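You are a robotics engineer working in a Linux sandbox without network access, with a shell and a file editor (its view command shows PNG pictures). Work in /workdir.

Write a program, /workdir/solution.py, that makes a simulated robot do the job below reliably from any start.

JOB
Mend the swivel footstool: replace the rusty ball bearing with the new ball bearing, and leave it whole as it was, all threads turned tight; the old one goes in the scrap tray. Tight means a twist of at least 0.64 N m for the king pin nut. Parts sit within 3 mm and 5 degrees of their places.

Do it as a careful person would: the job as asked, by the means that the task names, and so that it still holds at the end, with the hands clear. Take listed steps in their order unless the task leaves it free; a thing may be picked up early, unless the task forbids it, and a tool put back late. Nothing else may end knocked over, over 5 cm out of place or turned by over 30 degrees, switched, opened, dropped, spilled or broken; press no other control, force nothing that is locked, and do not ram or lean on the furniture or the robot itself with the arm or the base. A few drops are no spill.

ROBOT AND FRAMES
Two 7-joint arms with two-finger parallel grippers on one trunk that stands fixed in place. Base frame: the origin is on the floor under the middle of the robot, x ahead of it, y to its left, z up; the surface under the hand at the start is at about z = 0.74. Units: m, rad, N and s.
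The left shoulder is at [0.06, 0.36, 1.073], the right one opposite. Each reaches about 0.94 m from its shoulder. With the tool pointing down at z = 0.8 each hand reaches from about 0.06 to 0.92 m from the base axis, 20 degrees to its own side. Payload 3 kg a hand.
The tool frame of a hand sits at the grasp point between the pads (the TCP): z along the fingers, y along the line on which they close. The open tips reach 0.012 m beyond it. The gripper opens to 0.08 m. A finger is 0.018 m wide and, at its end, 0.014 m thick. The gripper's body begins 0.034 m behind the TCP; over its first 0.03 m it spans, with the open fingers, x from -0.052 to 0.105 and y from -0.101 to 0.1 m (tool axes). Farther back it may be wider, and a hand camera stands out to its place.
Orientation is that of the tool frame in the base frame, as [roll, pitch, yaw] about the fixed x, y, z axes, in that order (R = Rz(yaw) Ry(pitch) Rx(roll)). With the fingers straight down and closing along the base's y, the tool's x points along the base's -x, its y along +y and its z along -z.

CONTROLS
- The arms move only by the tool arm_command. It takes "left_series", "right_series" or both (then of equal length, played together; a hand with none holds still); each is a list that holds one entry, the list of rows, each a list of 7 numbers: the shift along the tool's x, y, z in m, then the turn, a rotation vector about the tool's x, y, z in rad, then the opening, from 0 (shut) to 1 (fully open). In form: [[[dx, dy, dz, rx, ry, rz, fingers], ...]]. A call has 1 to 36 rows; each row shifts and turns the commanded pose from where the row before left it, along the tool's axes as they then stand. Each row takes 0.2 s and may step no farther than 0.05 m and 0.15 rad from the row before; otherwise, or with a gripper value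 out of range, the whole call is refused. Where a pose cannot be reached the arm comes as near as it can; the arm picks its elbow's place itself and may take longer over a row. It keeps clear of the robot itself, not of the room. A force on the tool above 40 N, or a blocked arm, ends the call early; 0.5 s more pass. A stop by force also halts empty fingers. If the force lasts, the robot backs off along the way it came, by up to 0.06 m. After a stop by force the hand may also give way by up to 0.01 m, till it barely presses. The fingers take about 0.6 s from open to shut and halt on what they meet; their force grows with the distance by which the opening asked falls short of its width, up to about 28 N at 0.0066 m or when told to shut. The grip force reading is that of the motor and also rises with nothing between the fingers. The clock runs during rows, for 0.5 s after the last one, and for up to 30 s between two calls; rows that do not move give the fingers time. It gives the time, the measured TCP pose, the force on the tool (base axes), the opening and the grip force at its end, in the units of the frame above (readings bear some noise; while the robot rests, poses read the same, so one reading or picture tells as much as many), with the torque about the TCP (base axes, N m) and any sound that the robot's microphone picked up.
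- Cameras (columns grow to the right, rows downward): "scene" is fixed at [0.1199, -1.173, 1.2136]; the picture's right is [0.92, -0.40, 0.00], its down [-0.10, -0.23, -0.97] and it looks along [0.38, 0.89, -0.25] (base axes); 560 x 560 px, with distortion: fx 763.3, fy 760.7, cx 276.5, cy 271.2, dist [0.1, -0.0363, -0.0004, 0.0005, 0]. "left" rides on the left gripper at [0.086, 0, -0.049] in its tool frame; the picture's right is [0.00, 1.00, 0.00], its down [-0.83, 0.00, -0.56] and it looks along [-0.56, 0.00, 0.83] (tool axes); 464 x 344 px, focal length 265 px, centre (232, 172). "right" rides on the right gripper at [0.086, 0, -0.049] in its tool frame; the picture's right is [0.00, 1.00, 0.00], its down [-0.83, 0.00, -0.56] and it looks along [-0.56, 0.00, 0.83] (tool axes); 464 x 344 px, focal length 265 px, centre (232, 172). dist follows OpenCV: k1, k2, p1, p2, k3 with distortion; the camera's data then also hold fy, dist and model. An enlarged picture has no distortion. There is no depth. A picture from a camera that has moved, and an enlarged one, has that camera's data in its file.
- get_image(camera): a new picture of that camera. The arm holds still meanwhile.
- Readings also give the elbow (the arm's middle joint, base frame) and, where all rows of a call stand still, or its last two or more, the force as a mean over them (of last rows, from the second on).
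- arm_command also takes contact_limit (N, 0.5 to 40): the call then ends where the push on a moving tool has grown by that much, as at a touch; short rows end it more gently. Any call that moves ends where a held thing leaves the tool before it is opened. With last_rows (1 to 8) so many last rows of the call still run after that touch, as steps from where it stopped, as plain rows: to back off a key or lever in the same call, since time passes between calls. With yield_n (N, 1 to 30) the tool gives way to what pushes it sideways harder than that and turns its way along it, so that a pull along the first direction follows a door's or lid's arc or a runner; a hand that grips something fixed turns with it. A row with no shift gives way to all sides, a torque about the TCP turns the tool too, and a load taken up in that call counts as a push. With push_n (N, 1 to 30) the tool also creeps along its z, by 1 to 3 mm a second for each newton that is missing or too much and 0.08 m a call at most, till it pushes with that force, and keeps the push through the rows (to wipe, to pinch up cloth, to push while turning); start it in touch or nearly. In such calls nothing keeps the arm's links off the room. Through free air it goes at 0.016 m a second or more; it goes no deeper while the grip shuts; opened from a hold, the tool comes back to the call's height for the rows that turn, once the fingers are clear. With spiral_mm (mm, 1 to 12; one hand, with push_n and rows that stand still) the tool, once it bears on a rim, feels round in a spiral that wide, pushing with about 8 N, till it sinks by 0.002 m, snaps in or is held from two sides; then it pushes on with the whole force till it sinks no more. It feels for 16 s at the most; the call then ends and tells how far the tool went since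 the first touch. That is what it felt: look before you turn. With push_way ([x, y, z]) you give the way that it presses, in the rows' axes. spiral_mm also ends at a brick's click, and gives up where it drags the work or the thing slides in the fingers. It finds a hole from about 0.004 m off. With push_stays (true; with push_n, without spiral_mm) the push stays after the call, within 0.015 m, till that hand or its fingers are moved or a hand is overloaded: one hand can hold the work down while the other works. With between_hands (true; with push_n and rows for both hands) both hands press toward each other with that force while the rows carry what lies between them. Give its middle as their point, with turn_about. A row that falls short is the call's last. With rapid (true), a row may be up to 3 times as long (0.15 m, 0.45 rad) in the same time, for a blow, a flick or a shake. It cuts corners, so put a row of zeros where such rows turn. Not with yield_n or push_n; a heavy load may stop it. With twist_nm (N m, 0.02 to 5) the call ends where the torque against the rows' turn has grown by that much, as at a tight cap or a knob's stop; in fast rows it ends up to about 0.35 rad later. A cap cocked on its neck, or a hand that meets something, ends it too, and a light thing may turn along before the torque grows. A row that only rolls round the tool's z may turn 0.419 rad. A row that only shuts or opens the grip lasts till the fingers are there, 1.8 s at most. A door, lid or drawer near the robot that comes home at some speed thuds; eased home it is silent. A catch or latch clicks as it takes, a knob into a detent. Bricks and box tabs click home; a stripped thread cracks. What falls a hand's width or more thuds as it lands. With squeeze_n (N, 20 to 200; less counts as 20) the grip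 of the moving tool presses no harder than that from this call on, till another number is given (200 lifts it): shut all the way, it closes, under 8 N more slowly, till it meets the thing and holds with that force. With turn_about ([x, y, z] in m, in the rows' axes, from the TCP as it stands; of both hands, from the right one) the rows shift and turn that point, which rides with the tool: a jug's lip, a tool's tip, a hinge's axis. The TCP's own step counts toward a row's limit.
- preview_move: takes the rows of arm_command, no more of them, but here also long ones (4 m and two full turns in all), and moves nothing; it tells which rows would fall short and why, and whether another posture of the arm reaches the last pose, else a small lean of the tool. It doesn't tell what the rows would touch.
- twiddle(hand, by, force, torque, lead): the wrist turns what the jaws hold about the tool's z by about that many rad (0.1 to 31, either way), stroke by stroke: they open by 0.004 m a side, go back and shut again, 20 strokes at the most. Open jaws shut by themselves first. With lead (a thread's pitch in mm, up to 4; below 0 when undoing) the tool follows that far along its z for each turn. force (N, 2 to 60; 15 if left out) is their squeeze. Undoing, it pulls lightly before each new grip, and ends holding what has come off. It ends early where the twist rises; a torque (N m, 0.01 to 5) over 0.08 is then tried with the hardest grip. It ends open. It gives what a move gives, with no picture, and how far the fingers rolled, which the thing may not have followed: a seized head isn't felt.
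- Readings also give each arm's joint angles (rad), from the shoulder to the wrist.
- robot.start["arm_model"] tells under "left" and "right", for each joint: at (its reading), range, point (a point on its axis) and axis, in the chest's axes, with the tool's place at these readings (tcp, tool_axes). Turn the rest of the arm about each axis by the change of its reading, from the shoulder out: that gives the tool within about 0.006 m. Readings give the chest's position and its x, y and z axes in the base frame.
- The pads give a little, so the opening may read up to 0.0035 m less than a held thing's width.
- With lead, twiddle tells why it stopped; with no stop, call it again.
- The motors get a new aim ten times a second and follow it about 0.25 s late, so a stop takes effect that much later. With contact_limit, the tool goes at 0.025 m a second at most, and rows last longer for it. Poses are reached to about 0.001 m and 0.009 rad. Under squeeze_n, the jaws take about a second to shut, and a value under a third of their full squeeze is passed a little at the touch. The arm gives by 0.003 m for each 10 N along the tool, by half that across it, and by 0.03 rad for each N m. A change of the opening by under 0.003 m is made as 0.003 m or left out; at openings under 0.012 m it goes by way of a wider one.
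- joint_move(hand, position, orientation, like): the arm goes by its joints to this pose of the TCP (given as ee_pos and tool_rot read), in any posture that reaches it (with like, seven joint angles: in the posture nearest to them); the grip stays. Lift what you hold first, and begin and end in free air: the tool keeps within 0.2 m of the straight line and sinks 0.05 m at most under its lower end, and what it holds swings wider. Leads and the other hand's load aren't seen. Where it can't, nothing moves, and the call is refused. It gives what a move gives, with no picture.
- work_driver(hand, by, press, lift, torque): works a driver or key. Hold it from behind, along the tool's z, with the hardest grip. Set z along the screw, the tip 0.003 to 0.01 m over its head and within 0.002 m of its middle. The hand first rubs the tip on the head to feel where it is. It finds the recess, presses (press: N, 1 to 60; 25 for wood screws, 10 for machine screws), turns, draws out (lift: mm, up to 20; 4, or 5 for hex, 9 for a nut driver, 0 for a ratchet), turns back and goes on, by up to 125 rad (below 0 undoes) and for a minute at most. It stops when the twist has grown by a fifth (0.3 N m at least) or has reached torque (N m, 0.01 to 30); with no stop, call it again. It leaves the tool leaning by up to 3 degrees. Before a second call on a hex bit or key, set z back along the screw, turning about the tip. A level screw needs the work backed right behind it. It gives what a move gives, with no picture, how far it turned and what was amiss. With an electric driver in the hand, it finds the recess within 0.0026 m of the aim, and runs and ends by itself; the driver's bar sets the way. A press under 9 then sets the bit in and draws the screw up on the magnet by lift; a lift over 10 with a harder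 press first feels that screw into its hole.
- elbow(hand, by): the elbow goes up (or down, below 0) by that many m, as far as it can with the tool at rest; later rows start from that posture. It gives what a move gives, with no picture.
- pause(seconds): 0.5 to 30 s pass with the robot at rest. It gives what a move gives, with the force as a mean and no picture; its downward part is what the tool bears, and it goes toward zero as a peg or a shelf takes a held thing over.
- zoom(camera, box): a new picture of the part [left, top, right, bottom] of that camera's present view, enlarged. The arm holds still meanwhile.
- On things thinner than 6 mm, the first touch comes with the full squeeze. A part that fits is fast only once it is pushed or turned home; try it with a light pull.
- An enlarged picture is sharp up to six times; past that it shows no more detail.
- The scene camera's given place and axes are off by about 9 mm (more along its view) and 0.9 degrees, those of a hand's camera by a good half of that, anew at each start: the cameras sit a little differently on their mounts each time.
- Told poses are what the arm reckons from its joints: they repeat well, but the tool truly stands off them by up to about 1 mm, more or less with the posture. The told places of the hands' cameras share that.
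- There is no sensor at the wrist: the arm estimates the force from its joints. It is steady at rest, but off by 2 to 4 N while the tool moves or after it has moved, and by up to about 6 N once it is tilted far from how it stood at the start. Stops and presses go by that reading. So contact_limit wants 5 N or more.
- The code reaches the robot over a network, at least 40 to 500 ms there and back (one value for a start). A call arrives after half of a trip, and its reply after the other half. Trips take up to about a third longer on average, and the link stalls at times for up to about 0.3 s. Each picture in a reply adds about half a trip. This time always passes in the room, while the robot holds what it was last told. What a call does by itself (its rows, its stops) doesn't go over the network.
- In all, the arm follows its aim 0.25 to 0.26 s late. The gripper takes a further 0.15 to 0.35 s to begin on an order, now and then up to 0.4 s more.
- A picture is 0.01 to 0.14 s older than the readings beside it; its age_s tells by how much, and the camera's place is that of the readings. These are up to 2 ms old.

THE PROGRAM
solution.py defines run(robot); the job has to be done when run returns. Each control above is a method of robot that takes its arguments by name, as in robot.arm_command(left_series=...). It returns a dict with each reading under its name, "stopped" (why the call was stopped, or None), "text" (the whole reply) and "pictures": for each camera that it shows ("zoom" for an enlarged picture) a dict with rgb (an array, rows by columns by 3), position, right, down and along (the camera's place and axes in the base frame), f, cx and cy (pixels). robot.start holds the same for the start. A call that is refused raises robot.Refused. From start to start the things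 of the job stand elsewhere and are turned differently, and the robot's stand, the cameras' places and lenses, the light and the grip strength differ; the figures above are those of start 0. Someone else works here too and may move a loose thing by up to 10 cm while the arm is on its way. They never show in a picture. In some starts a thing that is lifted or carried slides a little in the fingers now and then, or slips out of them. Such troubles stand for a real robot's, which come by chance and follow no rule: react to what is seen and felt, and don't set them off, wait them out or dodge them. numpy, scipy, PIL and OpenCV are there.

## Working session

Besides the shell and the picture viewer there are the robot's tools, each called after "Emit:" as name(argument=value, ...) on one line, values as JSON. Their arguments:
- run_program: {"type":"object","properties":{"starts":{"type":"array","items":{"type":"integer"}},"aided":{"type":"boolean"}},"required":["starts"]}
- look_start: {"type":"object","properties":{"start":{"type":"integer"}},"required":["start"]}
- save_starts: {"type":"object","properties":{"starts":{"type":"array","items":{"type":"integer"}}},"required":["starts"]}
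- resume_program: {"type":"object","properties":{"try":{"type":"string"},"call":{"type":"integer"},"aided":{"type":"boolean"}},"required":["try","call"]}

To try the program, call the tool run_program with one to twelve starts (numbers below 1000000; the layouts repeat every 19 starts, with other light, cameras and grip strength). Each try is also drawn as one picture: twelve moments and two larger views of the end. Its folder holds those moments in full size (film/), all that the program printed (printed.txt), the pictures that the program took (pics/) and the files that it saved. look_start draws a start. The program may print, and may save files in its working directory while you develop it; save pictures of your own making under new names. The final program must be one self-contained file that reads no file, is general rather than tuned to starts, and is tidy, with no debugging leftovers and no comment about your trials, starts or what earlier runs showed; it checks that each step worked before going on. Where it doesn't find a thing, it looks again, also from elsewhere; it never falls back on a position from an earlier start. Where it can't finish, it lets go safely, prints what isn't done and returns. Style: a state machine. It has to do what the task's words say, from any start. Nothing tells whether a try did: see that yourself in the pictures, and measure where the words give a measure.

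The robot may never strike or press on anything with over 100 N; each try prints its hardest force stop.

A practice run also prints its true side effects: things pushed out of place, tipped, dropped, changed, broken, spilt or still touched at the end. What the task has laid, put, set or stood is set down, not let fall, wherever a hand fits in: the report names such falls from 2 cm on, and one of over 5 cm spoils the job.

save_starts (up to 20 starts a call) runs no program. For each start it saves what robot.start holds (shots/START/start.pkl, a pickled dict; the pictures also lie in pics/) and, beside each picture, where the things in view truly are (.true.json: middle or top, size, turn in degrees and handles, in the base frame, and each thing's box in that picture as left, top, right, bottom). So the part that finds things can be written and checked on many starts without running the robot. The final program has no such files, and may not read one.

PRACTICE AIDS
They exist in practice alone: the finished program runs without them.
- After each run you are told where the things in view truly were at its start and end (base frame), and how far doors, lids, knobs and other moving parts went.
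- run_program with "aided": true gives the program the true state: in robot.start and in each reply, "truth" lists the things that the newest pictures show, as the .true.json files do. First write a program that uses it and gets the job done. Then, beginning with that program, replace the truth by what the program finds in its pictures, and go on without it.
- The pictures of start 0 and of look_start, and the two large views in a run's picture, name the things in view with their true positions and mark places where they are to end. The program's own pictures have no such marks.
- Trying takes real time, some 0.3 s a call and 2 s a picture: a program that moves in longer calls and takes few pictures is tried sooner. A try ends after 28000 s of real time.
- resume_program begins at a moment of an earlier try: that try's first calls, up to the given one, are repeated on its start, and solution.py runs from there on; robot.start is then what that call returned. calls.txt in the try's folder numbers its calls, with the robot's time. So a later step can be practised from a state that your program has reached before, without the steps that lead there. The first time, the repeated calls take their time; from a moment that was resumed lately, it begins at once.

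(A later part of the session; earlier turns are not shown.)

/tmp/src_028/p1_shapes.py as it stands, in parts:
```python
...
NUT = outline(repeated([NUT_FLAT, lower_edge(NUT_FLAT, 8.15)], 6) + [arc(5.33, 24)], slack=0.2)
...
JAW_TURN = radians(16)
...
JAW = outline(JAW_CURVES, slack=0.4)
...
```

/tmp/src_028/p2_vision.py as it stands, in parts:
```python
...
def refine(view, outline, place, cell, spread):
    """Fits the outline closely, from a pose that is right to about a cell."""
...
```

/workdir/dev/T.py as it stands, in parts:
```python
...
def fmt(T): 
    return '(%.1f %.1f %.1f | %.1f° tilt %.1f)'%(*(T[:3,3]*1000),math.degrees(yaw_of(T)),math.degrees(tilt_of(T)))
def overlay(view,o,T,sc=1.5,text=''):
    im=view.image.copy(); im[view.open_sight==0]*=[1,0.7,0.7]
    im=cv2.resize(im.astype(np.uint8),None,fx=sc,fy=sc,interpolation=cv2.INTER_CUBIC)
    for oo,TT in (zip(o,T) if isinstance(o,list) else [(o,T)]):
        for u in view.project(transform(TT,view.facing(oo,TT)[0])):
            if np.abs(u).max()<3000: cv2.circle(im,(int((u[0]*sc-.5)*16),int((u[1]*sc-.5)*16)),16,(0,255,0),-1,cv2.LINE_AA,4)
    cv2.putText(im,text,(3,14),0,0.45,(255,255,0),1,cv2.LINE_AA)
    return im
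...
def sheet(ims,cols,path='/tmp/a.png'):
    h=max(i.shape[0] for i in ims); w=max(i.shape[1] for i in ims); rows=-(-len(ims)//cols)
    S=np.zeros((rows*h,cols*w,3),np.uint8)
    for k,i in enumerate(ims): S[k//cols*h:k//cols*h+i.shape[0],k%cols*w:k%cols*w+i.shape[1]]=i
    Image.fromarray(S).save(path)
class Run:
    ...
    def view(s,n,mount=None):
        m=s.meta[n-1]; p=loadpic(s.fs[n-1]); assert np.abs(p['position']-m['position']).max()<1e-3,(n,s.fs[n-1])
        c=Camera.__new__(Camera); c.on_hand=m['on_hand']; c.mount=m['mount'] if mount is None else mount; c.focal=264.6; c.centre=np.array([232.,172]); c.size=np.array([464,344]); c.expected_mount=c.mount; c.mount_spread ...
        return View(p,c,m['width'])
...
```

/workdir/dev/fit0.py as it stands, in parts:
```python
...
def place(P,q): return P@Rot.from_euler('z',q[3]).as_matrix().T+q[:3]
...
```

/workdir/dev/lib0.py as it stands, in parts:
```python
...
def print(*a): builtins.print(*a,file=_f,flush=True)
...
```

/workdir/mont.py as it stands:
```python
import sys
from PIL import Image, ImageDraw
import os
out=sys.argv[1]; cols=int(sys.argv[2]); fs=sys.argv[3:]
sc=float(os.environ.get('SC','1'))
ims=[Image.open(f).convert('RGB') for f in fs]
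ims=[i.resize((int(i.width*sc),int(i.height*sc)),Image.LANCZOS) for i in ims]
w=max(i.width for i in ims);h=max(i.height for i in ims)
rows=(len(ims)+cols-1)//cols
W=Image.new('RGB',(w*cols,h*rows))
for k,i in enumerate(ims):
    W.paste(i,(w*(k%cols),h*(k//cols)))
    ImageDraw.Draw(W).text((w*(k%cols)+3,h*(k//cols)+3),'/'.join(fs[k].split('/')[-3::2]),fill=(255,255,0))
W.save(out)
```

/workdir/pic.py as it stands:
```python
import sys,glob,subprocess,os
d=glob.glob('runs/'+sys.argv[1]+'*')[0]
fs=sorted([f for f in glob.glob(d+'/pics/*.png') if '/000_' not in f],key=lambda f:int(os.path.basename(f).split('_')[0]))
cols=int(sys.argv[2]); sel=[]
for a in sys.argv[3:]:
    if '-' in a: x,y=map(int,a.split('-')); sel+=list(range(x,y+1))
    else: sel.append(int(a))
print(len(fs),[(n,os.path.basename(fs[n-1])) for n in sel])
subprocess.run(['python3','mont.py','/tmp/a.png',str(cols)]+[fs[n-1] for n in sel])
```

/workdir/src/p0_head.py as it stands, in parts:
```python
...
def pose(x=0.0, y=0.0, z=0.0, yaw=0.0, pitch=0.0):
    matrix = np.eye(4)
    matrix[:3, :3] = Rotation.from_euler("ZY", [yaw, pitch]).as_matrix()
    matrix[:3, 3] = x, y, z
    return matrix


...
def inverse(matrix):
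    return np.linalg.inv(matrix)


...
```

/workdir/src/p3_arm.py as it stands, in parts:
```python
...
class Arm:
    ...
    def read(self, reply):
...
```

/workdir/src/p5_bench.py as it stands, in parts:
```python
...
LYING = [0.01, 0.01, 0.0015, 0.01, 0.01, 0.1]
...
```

View /tmp/a.png

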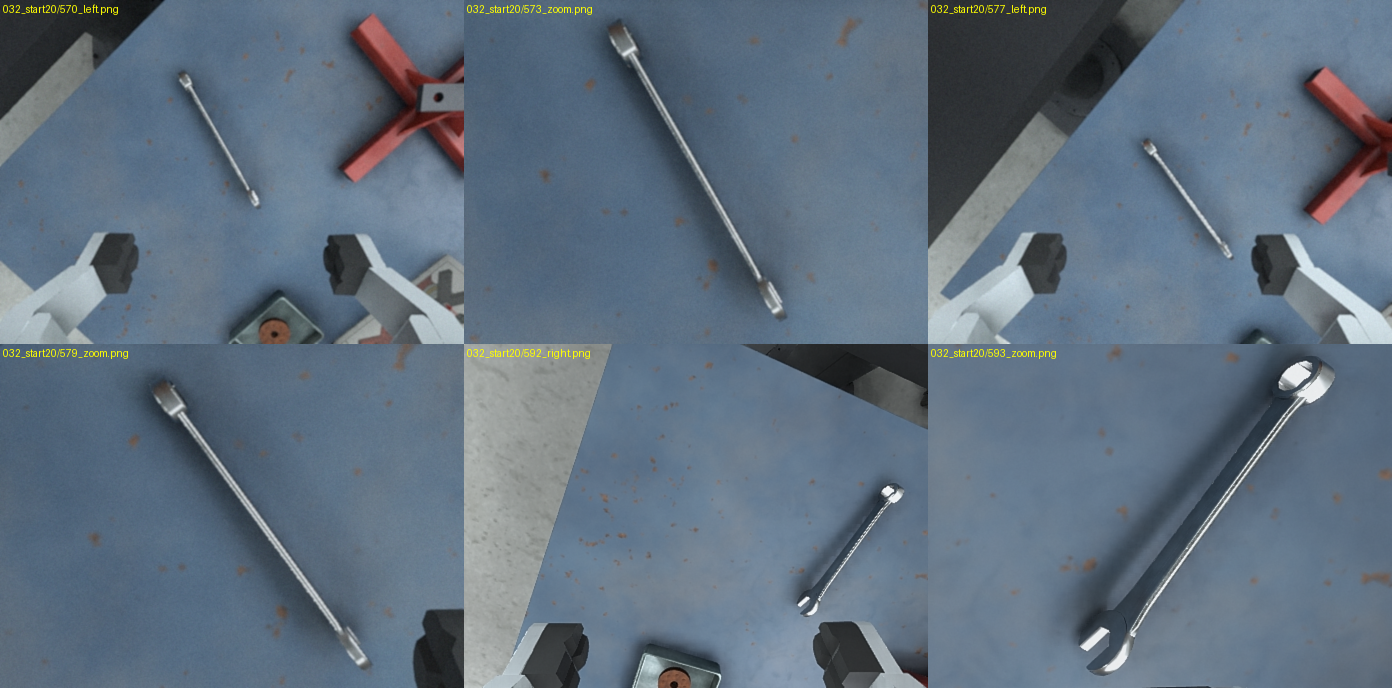

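```bash
cd /workdir && awk '$1+0>470 && $1+0<835' runs/032_start29/log.txt | cut -c1-220 | head -130
```

```text
 472.7 p54 sight left cross (637.1 355.4 876.4|-128.2° t0.2) q0.89 off [-0.5  0.9  0.2] TRUE(639 354 871 -128.0° tilt 0)
 477.5 p54 lowered False -0.7
 479.1 p54 closed on cross 0.0512 34.3 (-0.1 1.1 -4.3|-135.1° t0.4) [ 6.1 -1.   1.9]
 485.9 p54 left STOP stopped in row 10 (left hand): the held thing left the tool; the commanded pose is now the measured one (481.7 105.8 933.9|-30.0° t0.8) [ 2.5 -0.2  1.4]
 485.9 p54 SETBACK the cross slipped out of the fingers
 485.9 p54 STATE recover call 210 real 1002 rss 128
 489.1 p56 sight left cross (488.8 139.1 754.8|14.4° t3.8) q0.80 off [-0.6 -0.2  6.8] TRUE(490 138 749 -166.0° tilt 4)
 489.1 p56 STATE strip_pin call 214 real 1008 rss 128
 492.8 p57 sight left ring (636.7 355.1 868.3|6.0° t0.1) q0.89 off [-0.9  0.6  1.2] TRUE(638 354 862 -122.0° tilt 0)
 492.8 p57 tint ring 0.06 -0.09
 497.7 p57 lowered False -0.8
 499.6 p57 closed on ring 0.0551 34.1 (0.1 1.5 -3.4|0.0° t0.1) [2.3 1.6 0.5]
 509.9 p57 left STOP stopped in row 5 (left hand): the held thing left the tool; the commanded pose is now the measured one (415.6 -9.8 805.0|-46.3° t0.2) [1.5 1.9 1.4]
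 509.9 p57 SETBACK the ring slipped out of the fingers
 509.9 p57 STATE recover call 223 real 1038 rss 128
 521.4 p59 sight right ring (409.1 -13.5 756.9|-0.0° t0.2) q1.00 off [-1.1 -1.5  7.9] TRUE(415 -12 744 179.0° tilt 0)
 521.4 p59 tint ring 0.10 -0.13
 521.4 p59 STATE strip_pin call 230 real 1051 rss 128
 530.9 p60 sight left rusty bearing (636.7 355.2 858.1|5.9° t0.1) q0.83 off [-0.8  0.7  1. ] TRUE(638 354 853 -120.0° tilt 0)
 530.9 p60 tint rusty bearing 0.49 -0.34
 538.0 p60 lowered False -0.4
 539.7 p60 closed on rusty bearing 0.0491 34.1 (0.1 1.7 -3.8|-0.0° t0.2) [0.9 1.3 1.5]
 543.8 p60 STATE scrap_bearing call 242 real 1079 rss 128
 551.3 p61 grip rusty bearing (-0.1 1.3 -3.7|-0.0° t0.2) q0.99 slide [-0.2 -0.4  0.2] 0.1° w 0.0491 TRUE(461 -131 783 -177.0° tilt 0)
 555.5 p61 set down rusty bearing True 1.3 (461.4 -129.0 749.0|-50.8° t0.0)
 559.8 p62 sight left rusty bearing (460.5 -130.6 750.1|-50.7° t0.0) q1.00 off [-1.5 -1.2  1.1] TRUE(462 -132 745 -177.0° tilt 0)
 559.8 p62 tint rusty bearing 0.52 -0.37
 570.7 p63 sight right rusty bearing (453.1 -133.4 754.4|-50.7° t0.4) q1.00 off [-7.4 -2.8  4.4] TRUE(462 -132 745 -177.0° tilt 0)
 570.7 p63 tint rusty bearing 0.52 -0.37
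 573.3 p64 sight right rusty bearing (456.0 -126.6 753.2|-46.1° t0.3) q1.00 off [1.6 5.9 3.1] TRUE(462 -132 745 -177.0° tilt 0)
 573.3 p64 tint rusty bearing 0.51 -0.37
 576.6 p65 sight right rusty bearing (461.7 -131.8 749.9|-48.2° t0.1) q1.00 off [ 0.   0.3 -0.3] TRUE(462 -132 745 -177.0° tilt 0)
 576.6 p65 tint rusty bearing 0.51 -0.36
 579.4 p66 sight right rusty bearing (461.5 -132.1 750.2|-48.3° t0.2) q1.00 off [-0.1 -0.1  0.1] TRUE(462 -132 745 -177.0° tilt 0)
 579.4 p66 tint rusty bearing 0.52 -0.38
 582.3 p67 sight right rusty bearing (461.7 -132.1 750.3|-47.9° t0.2) q0.99 off [ 0.1 -0.2  0.2] TRUE(462 -132 745 -177.0° tilt 0)
 582.3 p67 tint rusty bearing 0.53 -0.39
 586.0 p68 sight right rusty bearing (461.8 -131.8 750.0|-47.6° t0.2) q1.00 off [ 0.2  0.2 -0.2] TRUE(462 -132 745 -177.0° tilt 0)
 586.0 p68 tint rusty bearing 0.51 -0.37
 586.0 p68 calibrated right [-3.99  2.07  7.06 -7.78  5.99 -8.02] (461.7 -131.9 750.1|-50.8° t0.0) [1.0, 1.0, 1.0, 1.0, 0.99, 1.0]
 590.6 p69 sight right rusty bearing (461.5 -131.4 751.0|24.2° t0.2) q1.00 off [-0.2  0.5  0.9] TRUE(462 -132 745 -177.0° tilt 0)
 590.6 p69 tint rusty bearing 0.50 -0.35
 595.9 p69 right STOP stopped in row 16 (right hand): the force on the tool passed its limit at 40 N (the readings are from after the stop); the commanded pose is now the m (461.6 -131.5 752.7|24.2° t0.2) [-0.5  0.4 -0.1
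 595.9 p69 lowered True -2.5
 599.2 p69 closed on rusty bearing 0.0489 33.7 (0.1 -0.2 -2.4|-0.0° t0.2) [-0.6  0.7  0. ]
 605.0 p69 right STOP stopped in row 4 (right hand): the held thing left the tool; the commanded pose is now the measured one (551.2 -122.8 934.4|12.4° t0.1) [1.1 0.9 0.2]
 605.0 p69 SETBACK the rusty bearing slipped out of the fingers
 605.0 p69 STATE recover call 278 real 1150 rss 128
 608.4 p71 sight right rusty bearing (696.6 82.6 750.8|-0.0° t0.0) q1.00 off [-1.4 -1.4  1.8] TRUE(517 -128 745 -175.0° tilt 0)
 608.4 p71 tint rusty bearing 0.07 -0.14
 608.4 p72 sight right rusty bearing (517.3 -126.8 750.2|-0.0° t0.1) q1.00 off [-0.4 -0.9  1.2] TRUE(517 -128 745 -175.0° tilt 0)
 608.4 p72 tint rusty bearing 0.49 -0.36
 608.4 p72 STATE scrap_bearing call 283 real 1155 rss 128
 612.6 p73 sight right rusty bearing (516.4 -127.2 750.9|30.0° t0.2) q1.00 off [-0.9 -0.4  1.9] TRUE(517 -128 745 -175.0° tilt 0)
 612.6 p73 tint rusty bearing 0.48 -0.34
 618.1 p73 lowered True -2.7
 620.9 p73 closed on rusty bearing 0.0491 34.1 (-1.1 0.0 -2.5|0.1° t0.1) [0.5 1.2 0.2]
 625.2 p73 right STOP stopped in row 7 (right hand): the held thing left the tool; the commanded pose is now the measured one (516.3 -127.3 935.0|29.9° t0.3) [1.4 1.5 0.4]
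 625.2 p73 SETBACK the rusty bearing slipped out of the fingers
 625.2 p73 STATE recover call 292 real 1172 rss 128
 628.4 p75 sight right rusty bearing (696.3 83.2 751.0|-0.0° t0.0) q1.00 off [-0.2 -1.   2. ] TRUE(514 -127 745 -165.0° tilt 0)
 628.4 p75 tint rusty bearing 0.06 -0.09
 628.4 p76 sight right rusty bearing (414.9 -13.5 755.7|-0.0° t0.7) q0.38 off [ 2.  -3.2  6.7] TRUE(514 -127 745 -165.0° tilt 0)
 628.4 p77 sight right rusty bearing (514.3 -126.1 750.4|-0.0° t0.2) q1.00 off [-0.1 -0.2  1.4] TRUE(514 -127 745 -165.0° tilt 0)
 628.4 p77 tint rusty bearing 0.50 -0.35
 628.4 p77 STATE scrap_bearing call 298 real 1178 rss 128
 632.9 p78 sight right rusty bearing (513.3 -127.0 750.8|30.0° t0.2) q1.00 off [-1.  -0.9  1.8] TRUE(514 -127 745 -165.0° tilt 0)
 632.9 p78 tint rusty bearing 0.48 -0.34
 638.3 p78 lowered True -2.7
 641.1 p78 closed on rusty bearing 0.0481 34.3 (-1.1 -0.2 -2.6|-0.2° t0.1) [-0.2  0.8  1.6]
 649.3 p79 sight right tray (755.5 -107.3 765.6|76.4° t0.1) q0.82 off [ 3.8 -4.   0.6] TRUE(755 -107 752 -104.0° tilt 0)
 651.1 p80 grip rusty bearing (-0.8 0.5 -2.3|-0.2° t0.3) q0.98 slide [0.3 0.7 0.3] 0.1° w 0.0481 TRUE(756 -108 788 152.0° tilt 0)
 655.5 p80 set down rusty bearing True 1.6 (755.5 -107.3 753.6|-13.6° t0.0)
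 659.8 p81 sight right rusty bearing (756.0 -106.7 754.8|-13.6° t0.2) q1.00 off [-0.1 -0.2  1.2] TRUE(756 -108 749 152.0° tilt 0)
 659.8 p81 tint rusty bearing 0.50 -0.22
 659.8 p81 STATE scrap_bearing call 318 real 1217 rss 128
 659.8 p81 STATE stack_pin call 318 real 1217 rss 128
 673.1 p82 sight left new bearing (696.9 81.7 750.4|-30.0° t0.1) q1.00 off [ 3.7 -1.3  1.4] TRUE(699 80 745 -105.0° tilt 0)
 673.1 p82 tint new bearing 0.35 -1.01
 679.0 p82 lowered True -2.3
 681.9 p82 closed on new bearing 0.0481 33.9 (-0.1 1.5 -3.3|0.2° t0.2) [ 2.3 -0.3  0.2]
 689.2 p83 grip new bearing (0.3 1.3 -2.8|0.2° t0.3) q1.00 slide [ 0.4 -0.2  0.5] -0.0° w 0.0481 TRUE(640 353 941 -76.0° tilt 0)
 689.2 p84 sight left king pin (637.3 354.9 884.9|3.9° t0.0) q0.96 off [-0.2  0.4  0. ] TRUE(638 354 812 -120.0° tilt 0)
 698.3 p84 inserted True [-0.   0.3  0.4] [0.2 1.1 1.4]
 702.6 p85 sight left new bearing (637.0 355.2 858.6|-0.4° t0.1) q0.84 off [-0.3  0.   0.3] TRUE(639 354 853 -76.0° tilt 0)
 702.6 p85 tint new bearing 0.29 -0.94
 702.6 p85 STATE stack_pin call 341 real 1273 rss 128
 710.2 p86 sight left ring (414.0 -10.6 750.4|-150.0° t0.0) q0.87 off [4.9 2.9 1.4] TRUE(415 -12 744 179.0° tilt 0)
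 710.2 p86 tint ring 0.11 -0.15
 716.9 p86 lowered True -2.5
 720.4 p86 closed on ring 0.0556 33.7 (0.0 0.8 -3.0|0.3° t0.1) [2.2 0.9 0.1]
 730.5 p87 grip ring (-2.5 1.3 -3.1|0.3° t0.2) q0.99 slide [-2.6  0.5 -0.1] -0.3° w 0.0556 TRUE(637 355 939 -31.0° tilt 1)
 730.5 p88 sight left king pin (637.4 354.7 884.9|4.3° t0.0) q0.84 off [ 0.  -0.2  0. ] TRUE(638 354 812 -120.0° tilt 0)
 738.8 p88 inserted True [-0.1  0.2  0.8] [-0.4  0.3  1.2]
 743.1 p89 sight left ring (637.1 354.9 868.5|-0.1° t0.0) q0.87 off [-0.2 -0.  -0.2] TRUE(639 353 862 -31.0° tilt 0)
 743.1 p89 tint ring 0.05 -0.10
 743.1 p89 STATE stack_pin call 364 real 1320 rss 128
 746.8 p90 sight left cross (488.3 139.0 754.4|14.2° t3.3) q0.83 off [-0.5 -0.   6.4] TRUE(490 138 749 -166.0° tilt 4)
 752.7 p90 lowered False -6.7
 754.9 p90 closed on cross 0.0515 34.3 (0.1 1.3 1.7|45.2° t0.1) [1.7 0.3 0.7]
 765.1 p91 grip cross (1.6 0.9 -0.2|43.7° t1.4) q0.61 slide [ 1.4 -0.4 -2. ] -0.3° w 0.0515 TRUE(637 356 940 52.0° tilt 4)
 765.1 p92 sight left king pin (635.9 354.5 884.9|4.5° t0.0) q0.69 off [-1.5 -0.2  0. ] TRUE(638 354 812 -120.0° tilt 0)
 777.4 p92 inserted True [ 0.8 -0.8  3.5] [ 1.8  0.7 -2.4]
 778.9 p92 inserted True [ 0.8 -0.8  3.5] [ 1.4  0.  -2.1]
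 784.1 p92 left STOP stopped in row 3 (left hand): it sank and bears again, or is held from two sides; the commanded pose is now the measured one (636.7 354.0 880.0|-172.3° t1.0) [ 0.2  1.8 -1.5]
 784.1 p92 spiral (636.7 354.0 880.0|-172.3° t1.0) stopped in row 3 (left hand): it sank and bears again, or is held from two sides; the commanded pose is now the measured one
 785.5 p92 inserted True [-0.4 -1.9  3.6] [ 0.7  2.  -1.7]
 802.6 p92 spiral (634.9 354.8 879.3|-173.8° t0.3) None
 804.0 p92 inserted True [-2.4 -0.8  3.2] [-2.3  2.2  0.4]
 806.1 p92 SETBACK the cross does not go into its place
 806.1 p92 STATE recover call 390 real 1434 rss 128
 806.1 p92 STATE stack_pin call 390 real 1434 rss 128
 807.4 p93 grip cross (-0.5 1.0 1.1|44.4° t2.9) q0.66 slide [-2.1  0.1  1.3] 0.7° w 0.0515 TRUE(640 354 941 53.0° tilt 3)
 807.4 p94 sight left king pin (632.7 355.6 884.9|-5.0° t0.0) q0.77 off [-3.2  1.1  0. ] TRUE(635 355 812 -119.0° tilt 0)
 814.0 p94 inserted True [ 0.2  0.  17.2] [ 1.1  1.5 -1.4]
 815.5 p94 inserted True [-0.2  0.  17.2] [ 0.9  1.4 -2. ]
 819.1 p94 left STOP stopped in row 3 (left hand): it sank and bears again, or is held from two sides; the commanded pose is now the measured one (634.3 355.3 880.0|-172.9° t1.7) [ 1.2 -0.9 -2. ]
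 819.1 p94 spiral (634.3 355.3 880.0|-172.9° t1.7) stopped in row 3 (left hand): it sank and bears again, or is held from two sides; the commanded pose is now the measured one
 820.5 p94 inserted True [ 2.2 -1.2  5. ] [ 0.6 -0.1 -1.6]
 827.1 p94 left STOP stopped in row 3 (left hand): it sank and bears again, or is held from two sides; the commanded pose is now the measured one (633.5 354.7 879.6|-173.5° t1.2) [-0.2 -0.7 -2. ]
 827.1 p94 spiral (633.5 354.7 879.6|-173.5° t1.2) stopped in row 3 (left hand): it sank and bears again, or is held from two sides; the commanded pose is now the measured one
 828.6 p94 inserted True [ 2.  -1.8  5.2] [ 0.6  0.6 -2.3]
 830.7 p94 SETBACK the cross does not go into its place
 830.7 p94 STATE recover call 403 real 1489 rss 128
 830.7 p94 STATE stack_pin call 403 real 1489 rss 128
 832.0 p95 grip cross (-0.6 0.9 1.1|44.5° t3.2) q0.65 slide [-0. -0. -0.] 0.1° w 0.0515 TRUE(632 356 939 52.0° tilt 1)
 832.0 p96 sight left king pin (631.5 355.6 884.9|-4.9° t0.0) q0.78 off [-1.2  0.   0. ] TRUE(634 355 812 -119.0° tilt 0)
```

```bash
cd /workdir && awk '$1+0>225 && $1+0<430' runs/032_start21/log.txt | cut -c1-230 | head -90
```

```text
 231.7 p46 grip spanner (-65.6 -2.9 -5.3|-179.6° t1.6) q0.97 slide [-0.3 -0.6  2.8] -1.7° w 0.018 TRUE(839 240 915 -124.0° tilt 2)
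 231.7 p47 sight left nut (786.9 167.0 884.0|40.6° t0.0) q0.91 off [ 0.1 -0.2 -0.8] TRUE(785 167 880 -19.0° tilt 0)
 231.7 p47 strokes [(14, 21, 45)]
 233.9 p48 grip spanner (-65.5 -2.9 -5.4|-179.8° t2.4) q0.98 slide [-0.  -0.3  0.7] -0.7° w 0.018 TRUE(846 263 896 -125.0° tilt 1)
 247.7 p48 weave 11.2 [-5.5  0.4  0. ]
 251.0 p48 jaw in 2.1 [-4.2  5.4  0.6]
 251.0 p49 grip spanner (-65.7 -2.1 -4.9|179.9° t2.3) q0.98 slide [-0.1  0.3  0.4] 0.2° w 0.018 TRUE(838 243 880 -126.0° tilt 1)
 251.0 p50 sight left nut (786.9 167.1 884.5|40.7° t0.1) q0.99 off [0.  0.1 0.5] TRUE(785 167 880 -19.0° tilt 0)
 251.0 p50 jaw offset [1.07 2.54 0.33] turn -0.8
 261.0 p50 steady True (722.4 120.2 890.1|36.2° t37.9) (722.3 119.9 891.0|35.9° t38.0) 0.6253617804236911
 263.8 p50 press [-6.5 -7.  24.4] [-1.44 -2.18 32.  ] (722.2 120.1 888.2|36.1° t38.5) (723.7 121.2 872.8|36.2° t37.9)
 265.4 p50 press [-4.3 -4.9 29.7] [-1.44 -2.18 32.  ] (722.1 120.1 888.0|36.1° t38.9) (721.8 119.8 868.3|36.2° t37.9)
 266.5 p50 press [-1.2 -2.3 30.4] [-1.44 -2.18 32.  ] (722.1 120.0 888.0|36.1° t39.1) (720.8 119.0 867.0|36.2° t37.9)
 284.3 p50 twists [0.   0.08 1.1  1.29 1.09 0.94 0.75 0.58 0.47 0.03 0.03 0.03 0.82 1.16 0.98] to 45.0° right [ 2.5 -9.7 30.9] widths [0.  0.4 0.5 0.5 0.5 0.5 0.4 0.4 0.2 0.2 0.2 0.2 0.4 0.4]
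 285.7 p50 eased 0.018 [-1.8 -0.4 -4.9] [ 0.04  0.1  -0.01]
 285.7 p51 grip spanner (-65.5 -2.2 -0.7|-180.0° t4.4) q1.00 slide [ 0.3  0.5 -2.8] 6.6° w 0.018 TRUE(774 259 877 -84.0° tilt 4)
 285.7 p52 sight left nut (786.6 167.1 884.6|18.6° t0.3) q1.00 off [-0.3  0.   0.1] TRUE(785 167 880 18.0° tilt 1)
 285.7 p52 jaw offset [-2.    4.29  1.74] turn 2.9
 294.9 p52 SETBACK the jaw came off the nut
 294.9 p52 STATE recover call 183 real 572 rss 128
 294.9 p52 STATE loosen_nut call 183 real 572 rss 128
 294.9 p52 STATE loosen_nut call 183 real 572 rss 128
 294.9 p52 strokes [(6, 59, 11)]
 301.5 p53 grip spanner (-65.4 -2.3 -0.5|-180.0° t5.0) q0.98 slide [ 0.4  0.3 -3.4] 7.3° w 0.018 TRUE(782 256 907 -87.0° tilt 5)
 301.5 p54 sight left nut (786.7 167.2 884.2|19.1° t0.0) q1.00 off [ 0.1  0.1 -0.4] TRUE(785 167 880 19.0° tilt 0)
 301.5 p54 strokes [(14, -1, 45), (6, 59, 11)]
 307.8 p55 grip spanner (-65.5 -2.3 -0.9|179.6° t2.5) q0.97 slide [-0.2 -0.4  2.4] -2.5° w 0.018 TRUE(877 235 900 -146.0° tilt 3)
 321.3 p55 weave 16.1 [-1.1 -0.2 -0.3]
 329.8 p55 weave 15.7 [ 1.8  5.3 -1. ]
 336.9 p55 weave 15.4 [-1.8 -1.6 -1.2]
 341.6 p55 jaw in 15.1 [-1.8  0.7 -0.1]
 341.6 p56 grip spanner (-65.2 -2.2 0.7|179.6° t3.7) q0.95 slide [0.3 0.1 0.3] 1.2° w 0.018 TRUE(871 230 880 -146.0° tilt 1)
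 341.6 p57 sight left nut (785.8 166.4 884.6|50.2° t0.0) q0.94 off [-0.8 -0.8  0.4] TRUE(784 166 880 50.0° tilt 0)
 341.6 p57 jaw offset [16.62  0.72  0.48] turn 28.6
 346.5 p57 SETBACK the jaw did not go onto the nut
 346.5 p57 STATE recover call 214 real 682 rss 128
 346.5 p57 STATE loosen_nut call 214 real 682 rss 128
 346.5 p57 STATE loosen_nut call 214 real 682 rss 128
 346.5 p57 strokes [(14, 30, 38)]
 350.6 p58 grip spanner (-65.1 -2.2 0.9|179.7° t4.8) q0.95 slide [ 0.4  0.2 -0.9] 2.3° w 0.018 TRUE(824 248 910 -115.0° tilt 1)
 350.6 p59 sight left nut (785.8 166.5 884.3|50.1° t0.1) q0.99 off [-0.1  0.1 -0.3] TRUE(784 166 880 50.0° tilt 0)
 350.6 p59 strokes [(14, 30, 40)]
 352.7 p60 grip spanner (-65.2 -2.3 0.8|179.5° t4.4) q0.95 slide [-0.1 -0.3  0.5] -0.5° w 0.018 TRUE(827 271 896 -115.0° tilt 1)
 360.5 p60 weave 17.2 [-2.8  0.5 -1.3]
 366.7 p60 weave 17.0 [-4.1  1.  -0.3]
 374.1 p60 weave 17.1 [-2.4 -1.   0. ]
 379.2 p60 jaw in 15.8 [-3.3  0.3  0.7]
 379.2 p61 grip spanner (-64.9 -2.1 4.3|179.5° t7.5) q0.97 slide [ 0.2  0.2 -0.1] 3.1° w 0.018 TRUE(826 263 879 -115.0° tilt 3)
 379.2 p62 sight left nut (785.8 164.0 884.9|21.6° t0.0) q0.92 off [ 0.1 -2.5  0.6] TRUE(784 164 880 82.0° tilt 0)
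 379.2 p62 jaw offset [ 8.15 16.49  2.63] turn 28.2
 384.0 p62 SETBACK the jaw did not go onto the nut
 384.0 p62 STATE recover call 236 real 762 rss 128
 384.0 p62 STATE loosen_nut call 236 real 762 rss 128
 384.0 p62 STATE loosen_nut call 236 real 762 rss 128
 384.0 p62 strokes [(14, 2, 45)]
 388.1 p63 grip spanner (-64.5 -2.4 4.1|-179.9° t8.5) q0.92 slide [ 0.5  0.5 -1.3] 4.1° w 0.018 TRUE(858 217 909 -144.0° tilt 3)
 388.1 p64 sight left nut (785.6 164.5 884.6|21.7° t0.2) q0.99 off [-0.2  0.4 -0.3] TRUE(784 164 880 82.0° tilt 0)
 388.1 p64 strokes [(14, 2, 45)]
 390.2 p65 grip spanner (-64.7 -2.3 4.6|-180.0° t9.6) q0.99 slide [-0.4  0.2 -0.9] 1.1° w 0.018 TRUE(873 236 898 -144.0° tilt 2)
 398.6 p65 weave 17.3 [-0.5  1.9  0. ]
 404.8 p65 weave 16.9 [ 2.   7.5 -0.6]
 410.5 p65 weave 16.4 [-0.8  0.3 -1.5]
 419.1 p65 jaw in 15.1 [-3.6 -1.6 -0.3]
 419.1 p66 grip spanner (-64.4 -2.2 5.6|179.7° t9.2) q0.99 slide [ 0.4 -0.4  1.5] -0.4° w 0.018 TRUE(867 230 883 -144.0° tilt 2)
 419.1 p67 sight left nut (784.2 162.5 885.0|45.3° t0.1) q0.94 off [-1.3 -2.   0.3] TRUE(783 162 880 105.0° tilt 0)
 419.1 p67 jaw offset [17.56  2.96 -0.05] turn -24.0
 423.8 p67 SETBACK the jaw did not go onto the nut
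 423.8 p67 STATE recover call 261 real 853 rss 128
 423.8 p67 STATE loosen_nut call 261 real 853 rss 128
 423.8 p67 STATE loosen_nut call 261 real 853 rss 128
 423.8 p67 strokes [(14, -35, 45), (14, 25, 45)]
 427.8 p68 grip spanner (-64.3 -2.3 5.9|-179.3° t10.9) q0.97 slide [ 0.3  0.7 -0.2] 1.3° w 0.018 TRUE(830 240 913 -120.0° tilt 1)
 427.8 p69 sight left nut (784.3 162.6 884.7|45.4° t0.1) q0.90 off [ 0.1  0.2 -0.3] TRUE(783 162 880 105.0° tilt 0)
 427.8 p69 strokes [(14, -35, 45), (14, 25, 45)]
 429.8 p70 grip spanner (-64.3 -2.3 5.7|179.9° t9.4) q0.98 slide [ 0.1 -0.9  1.6] -1.5° w 0.018 TRUE(836 263 899 -121.0° tilt 2)
```

```bash
cd /workdir && python3 pic.py 032_start21 4 46-57
```

```text
158 [(46, '168_zoom.png'), (47, '169_zoom.png'), (48, '171_zoom.png'), (49, '184_zoom.png'), (50, '185_zoom.png'), (51, '211_zoom.png'), (52, '212_zoom.png'), (53, '221_zoom.png'), (54, '222_zoom.png'), (55, '226_zoom.png'), (56, '247_zoom.png'), (57, '248_zoom.png')]
```

View /tmp/a.png

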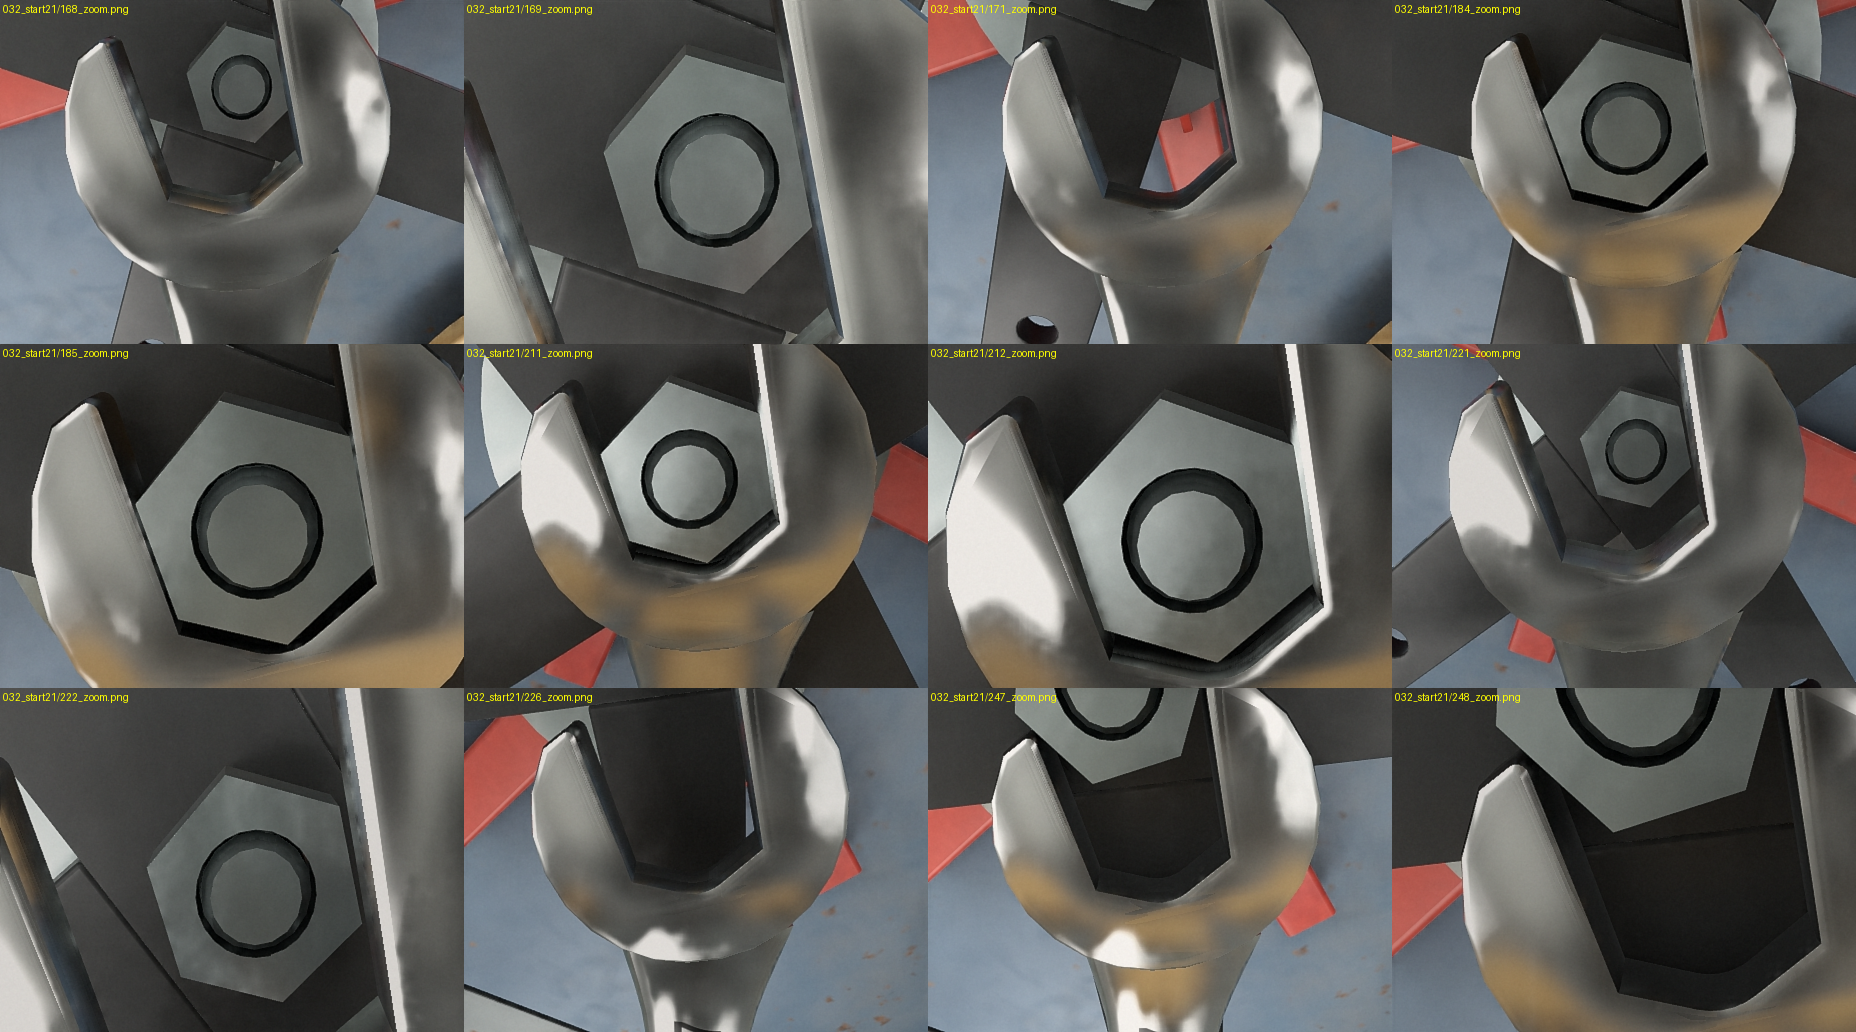

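```bash
cd /workdir && cat dev/T.py; ls dev; cat runs/032_start21/pics/211_zoom.json; echo; cat runs/032_start21/pics/212_zoom.json; echo; cat runs/032_start21/pics/184_zoom.json; echo; cat runs/032_start21/pics/185_zoom.json
```

```text
import sys,glob,json,time,pickle,os
import numpy as np
from PIL import Image
np.set_printoptions(precision=3,suppress=True,linewidth=200)
exec(''.join(open(f).read() for f in sorted(glob.glob('/workdir/src/p[0-9]*.py'))))
def loadpic(path):
    p=json.load(open(path.replace('.png','.json')))
    p={k:(np.array(v) if isinstance(v,list) else v) for k,v in p.items()}
    p['rgb']=np.array(Image.open(path).convert('RGB')); return p
def mkcam(start,hand='left',mount=None):
    s=pickle.load(open(f'/workdir/shots/{start}/start.pkl','rb'))
    H=np.eye(4); H[:3,:3]=Rotation.from_euler('xyz',s[hand+'_tool_rot']).as_matrix()@np.diag([-1,1,-1]); H[:3,3]=s[hand+'_ee_pos']
    c=Camera(s['pictures'][hand],H)
    if mount is not None: c.mount=np.array(mount)
    return c
def fmt(T): 
    return '(%.1f %.1f %.1f | %.1f° tilt %.1f)'%(*(T[:3,3]*1000),math.degrees(yaw_of(T)),math.degrees(tilt_of(T)))
def overlay(view,o,T,sc=1.5,text=''):
    im=view.image.copy(); im[view.open_sight==0]*=[1,0.7,0.7]
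    im=cv2.resize(im.astype(np.uint8),None,fx=sc,fy=sc,interpolation=cv2.INTER_CUBIC)
    for oo,TT in (zip(o,T) if isinstance(o,list) else [(o,T)]):
        for u in view.project(transform(TT,view.facing(oo,TT)[0])):
            if np.abs(u).max()<3000: cv2.circle(im,(int((u[0]*sc-.5)*16),int((u[1]*sc-.5)*16)),16,(0,255,0),-1,cv2.LINE_AA,4)
    cv2.putText(im,text,(3,14),0,0.45,(255,255,0),1,cv2.LINE_AA)
    return im
def rectify(view,T,x0,x1,y0,y1,res,grid=0.01):
    x,y=np.meshgrid(np.arange(x0,x1,res),np.arange(y1,y0,-res))
    im=view.sample(view.project(transform(T,np.dstack([x,y,0*x])))).astype(np.uint8)
    if grid:
        for gx in np.arange(math.ceil(x0/grid),x1/grid):
            for gy in np.arange(math.ceil(y0/grid),y1/grid):
                cv2.circle(im,(int(round((gx*grid-x0)/res)),int(round((y1-gy*grid)/res))),1,(255,0,255) if gx and gy else (0,255,0),-1)
    return im
def sheet(ims,cols,path='/tmp/a.png'):
    h=max(i.shape[0] for i in ims); w=max(i.shape[1] for i in ims); rows=-(-len(ims)//cols)
    S=np.zeros((rows*h,cols*w,3),np.uint8)
    for k,i in enumerate(ims): S[k//cols*h:k//cols*h+i.shape[0],k%cols*w:k%cols*w+i.shape[1]]=i
    Image.fromarray(S).save(path)
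class Run:
    def __init__(s,name):
        s.d=name if os.path.isdir(name) else glob.glob(f'/workdir/runs/{name}*')[0]
        s.meta=pickle.load(open(glob.glob(s.d+'/**/meta.pkl',recursive=True)[0],'rb'))
        fs=[f for f in sorted(glob.glob(s.d+'/pics/*.png'),key=lambda f:int(os.path.basename(f).split('_')[0])) if not os.path.basename(f).startswith('000_')]
        s.fs=fs[-len(s.meta):]
    def view(s,n,mount=None):
        m=s.meta[n-1]; p=loadpic(s.fs[n-1]); assert np.abs(p['position']-m['position']).max()<1e-3,(n,s.fs[n-1])
        c=Camera.__new__(Camera); c.on_hand=m['on_hand']; c.mount=m['mount'] if mount is None else mount; c.focal=264.6; c.centre=np.array([232.,172]); c.size=np.array([464,344]); c.expected_mount=c.mount; c.mount_spread=np.array([0.001]*3+[0.004]*3)
        return View(p,c,m['width'])
    def true(s,name,n=None):
        for m in (s.meta if n is None else [s.meta[n-1]]):
            for t in m['truth']:
                if name in t['name'] and 'centre' in t: return pose(*t['centre'],radians(t['yaw']))
def pics(run,ns,cols=4,sc=0.8):
    r=Run(run); ims=[]
    for n in ns:
        im=cv2.resize(np.array(Image.open(r.fs[n-1]).convert('RGB')),None,fx=sc,fy=sc,interpolation=cv2.INTER_AREA); cv2.putText(im,str(n),(3,16),0,0.55,(255,255,0),1,cv2.LINE_AA); ims.append(im)
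    sheet(ims,cols)
T.py
cal1.py
cal2.py
dbg.py
e1.py
e2.py
ed.py
fit0.py
lib0.py
t1.py
t2.py
t3.py
vt.py
x_grip.py
{"position": [0.7842, 0.1496, 0.9362], "right": [-0.9954, -0.0943, -0.0172], "down": [-0.0875, 0.8212, 0.5638], "along": [-0.039, 0.5628, -0.8257], "f": 454.7, "cx": 220.0, "cy": 295.6, "age_s": 0.022}
{"position": [0.7841, 0.1498, 0.9365], "right": [-0.9957, -0.0917, -0.0179], "down": [-0.0858, 0.821, 0.5644], "along": [-0.037, 0.5635, -0.8253], "f": 663.7, "cx": 255.8, "cy": 431.4, "age_s": 0.054}
{"position": [0.7741, 0.1558, 0.9388], "right": [-0.8093, 0.5873, -0.0129], "down": [0.4827, 0.6774, 0.555], "along": [0.3347, 0.443, -0.8317], "f": 443.3, "cx": 227.8, "cy": 288.1, "age_s": 0.055}
{"position": [0.7741, 0.1558, 0.9388], "right": [-0.8093, 0.5873, -0.0129], "down": [0.4827, 0.6774, 0.555], "along": [0.3347, 0.443, -0.8317], "f": 645.6, "cx": 247.9, "cy": 419.6, "age_s": 0.044}
```

```bash
cd /workdir && cat > /tmp/t.py <<'E'
exec(open('/workdir/dev/T.py').read())
r=Run('032_start21')
ims=[]
for a,b,held,nut in ((49,50,pose(-.0657,-.0021,-.0049,pi),pose(.7869,.1671,.8845,radians(40.7))),(51,52,pose(-.0655,-.0022,-.0007,pi),pose(.7866,.1671,.8846,radians(18.6)))):
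    v=r.view(a); w=r.view(b)
    print(fmt(v.hand),fmt(w.hand))
    f=refine(v,JAW,v.hand@held,0.0007,[0.005,0.003,0.003,0.02,0.02,0.05])
    n=refine(v,NUT,nut,0.0004,LYING)
    print('jaw',fmt(f.place),f.quality,'nut',fmt(n.place),n.quality, fmt(inverse(n.place)@f.place@pose(yaw=JAW_TURN)), fmt(inverse(v.hand)@f.place))
    ims.append(overlay(v,[JAW,NUT],[f.place,n.place],2))
sheet(ims,2)
E
python3 /tmp/t.py
```

```text
(824.2 222.7 888.9 | 54.0° tilt 0.9) (824.2 222.7 888.9 | 54.0° tilt 0.9)
jaw (787.4 168.3 884.7 | -126.4° tilt 0.5) 0.9848485 nut (786.9 167.1 884.6 | 40.6° tilt 0.1) 1.0 (1.2 0.5 0.1 | -150.9° tilt 0.6) (-65.6 -2.1 -4.8 | 179.6° tilt 1.3)
(777.7 233.5 887.2 | 95.4° tilt 1.0) (777.9 233.7 887.5 | 95.3° tilt 1.1)
jaw (786.1 168.3 886.0 | -85.0° tilt 1.1) 0.9392517 nut (786.7 166.9 884.5 | 19.0° tilt 0.2) 1.0 (-0.1 1.5 1.5 | -88.0° tilt 1.2) (-65.7 -2.2 -1.1 | 179.6° tilt 0.9)
```

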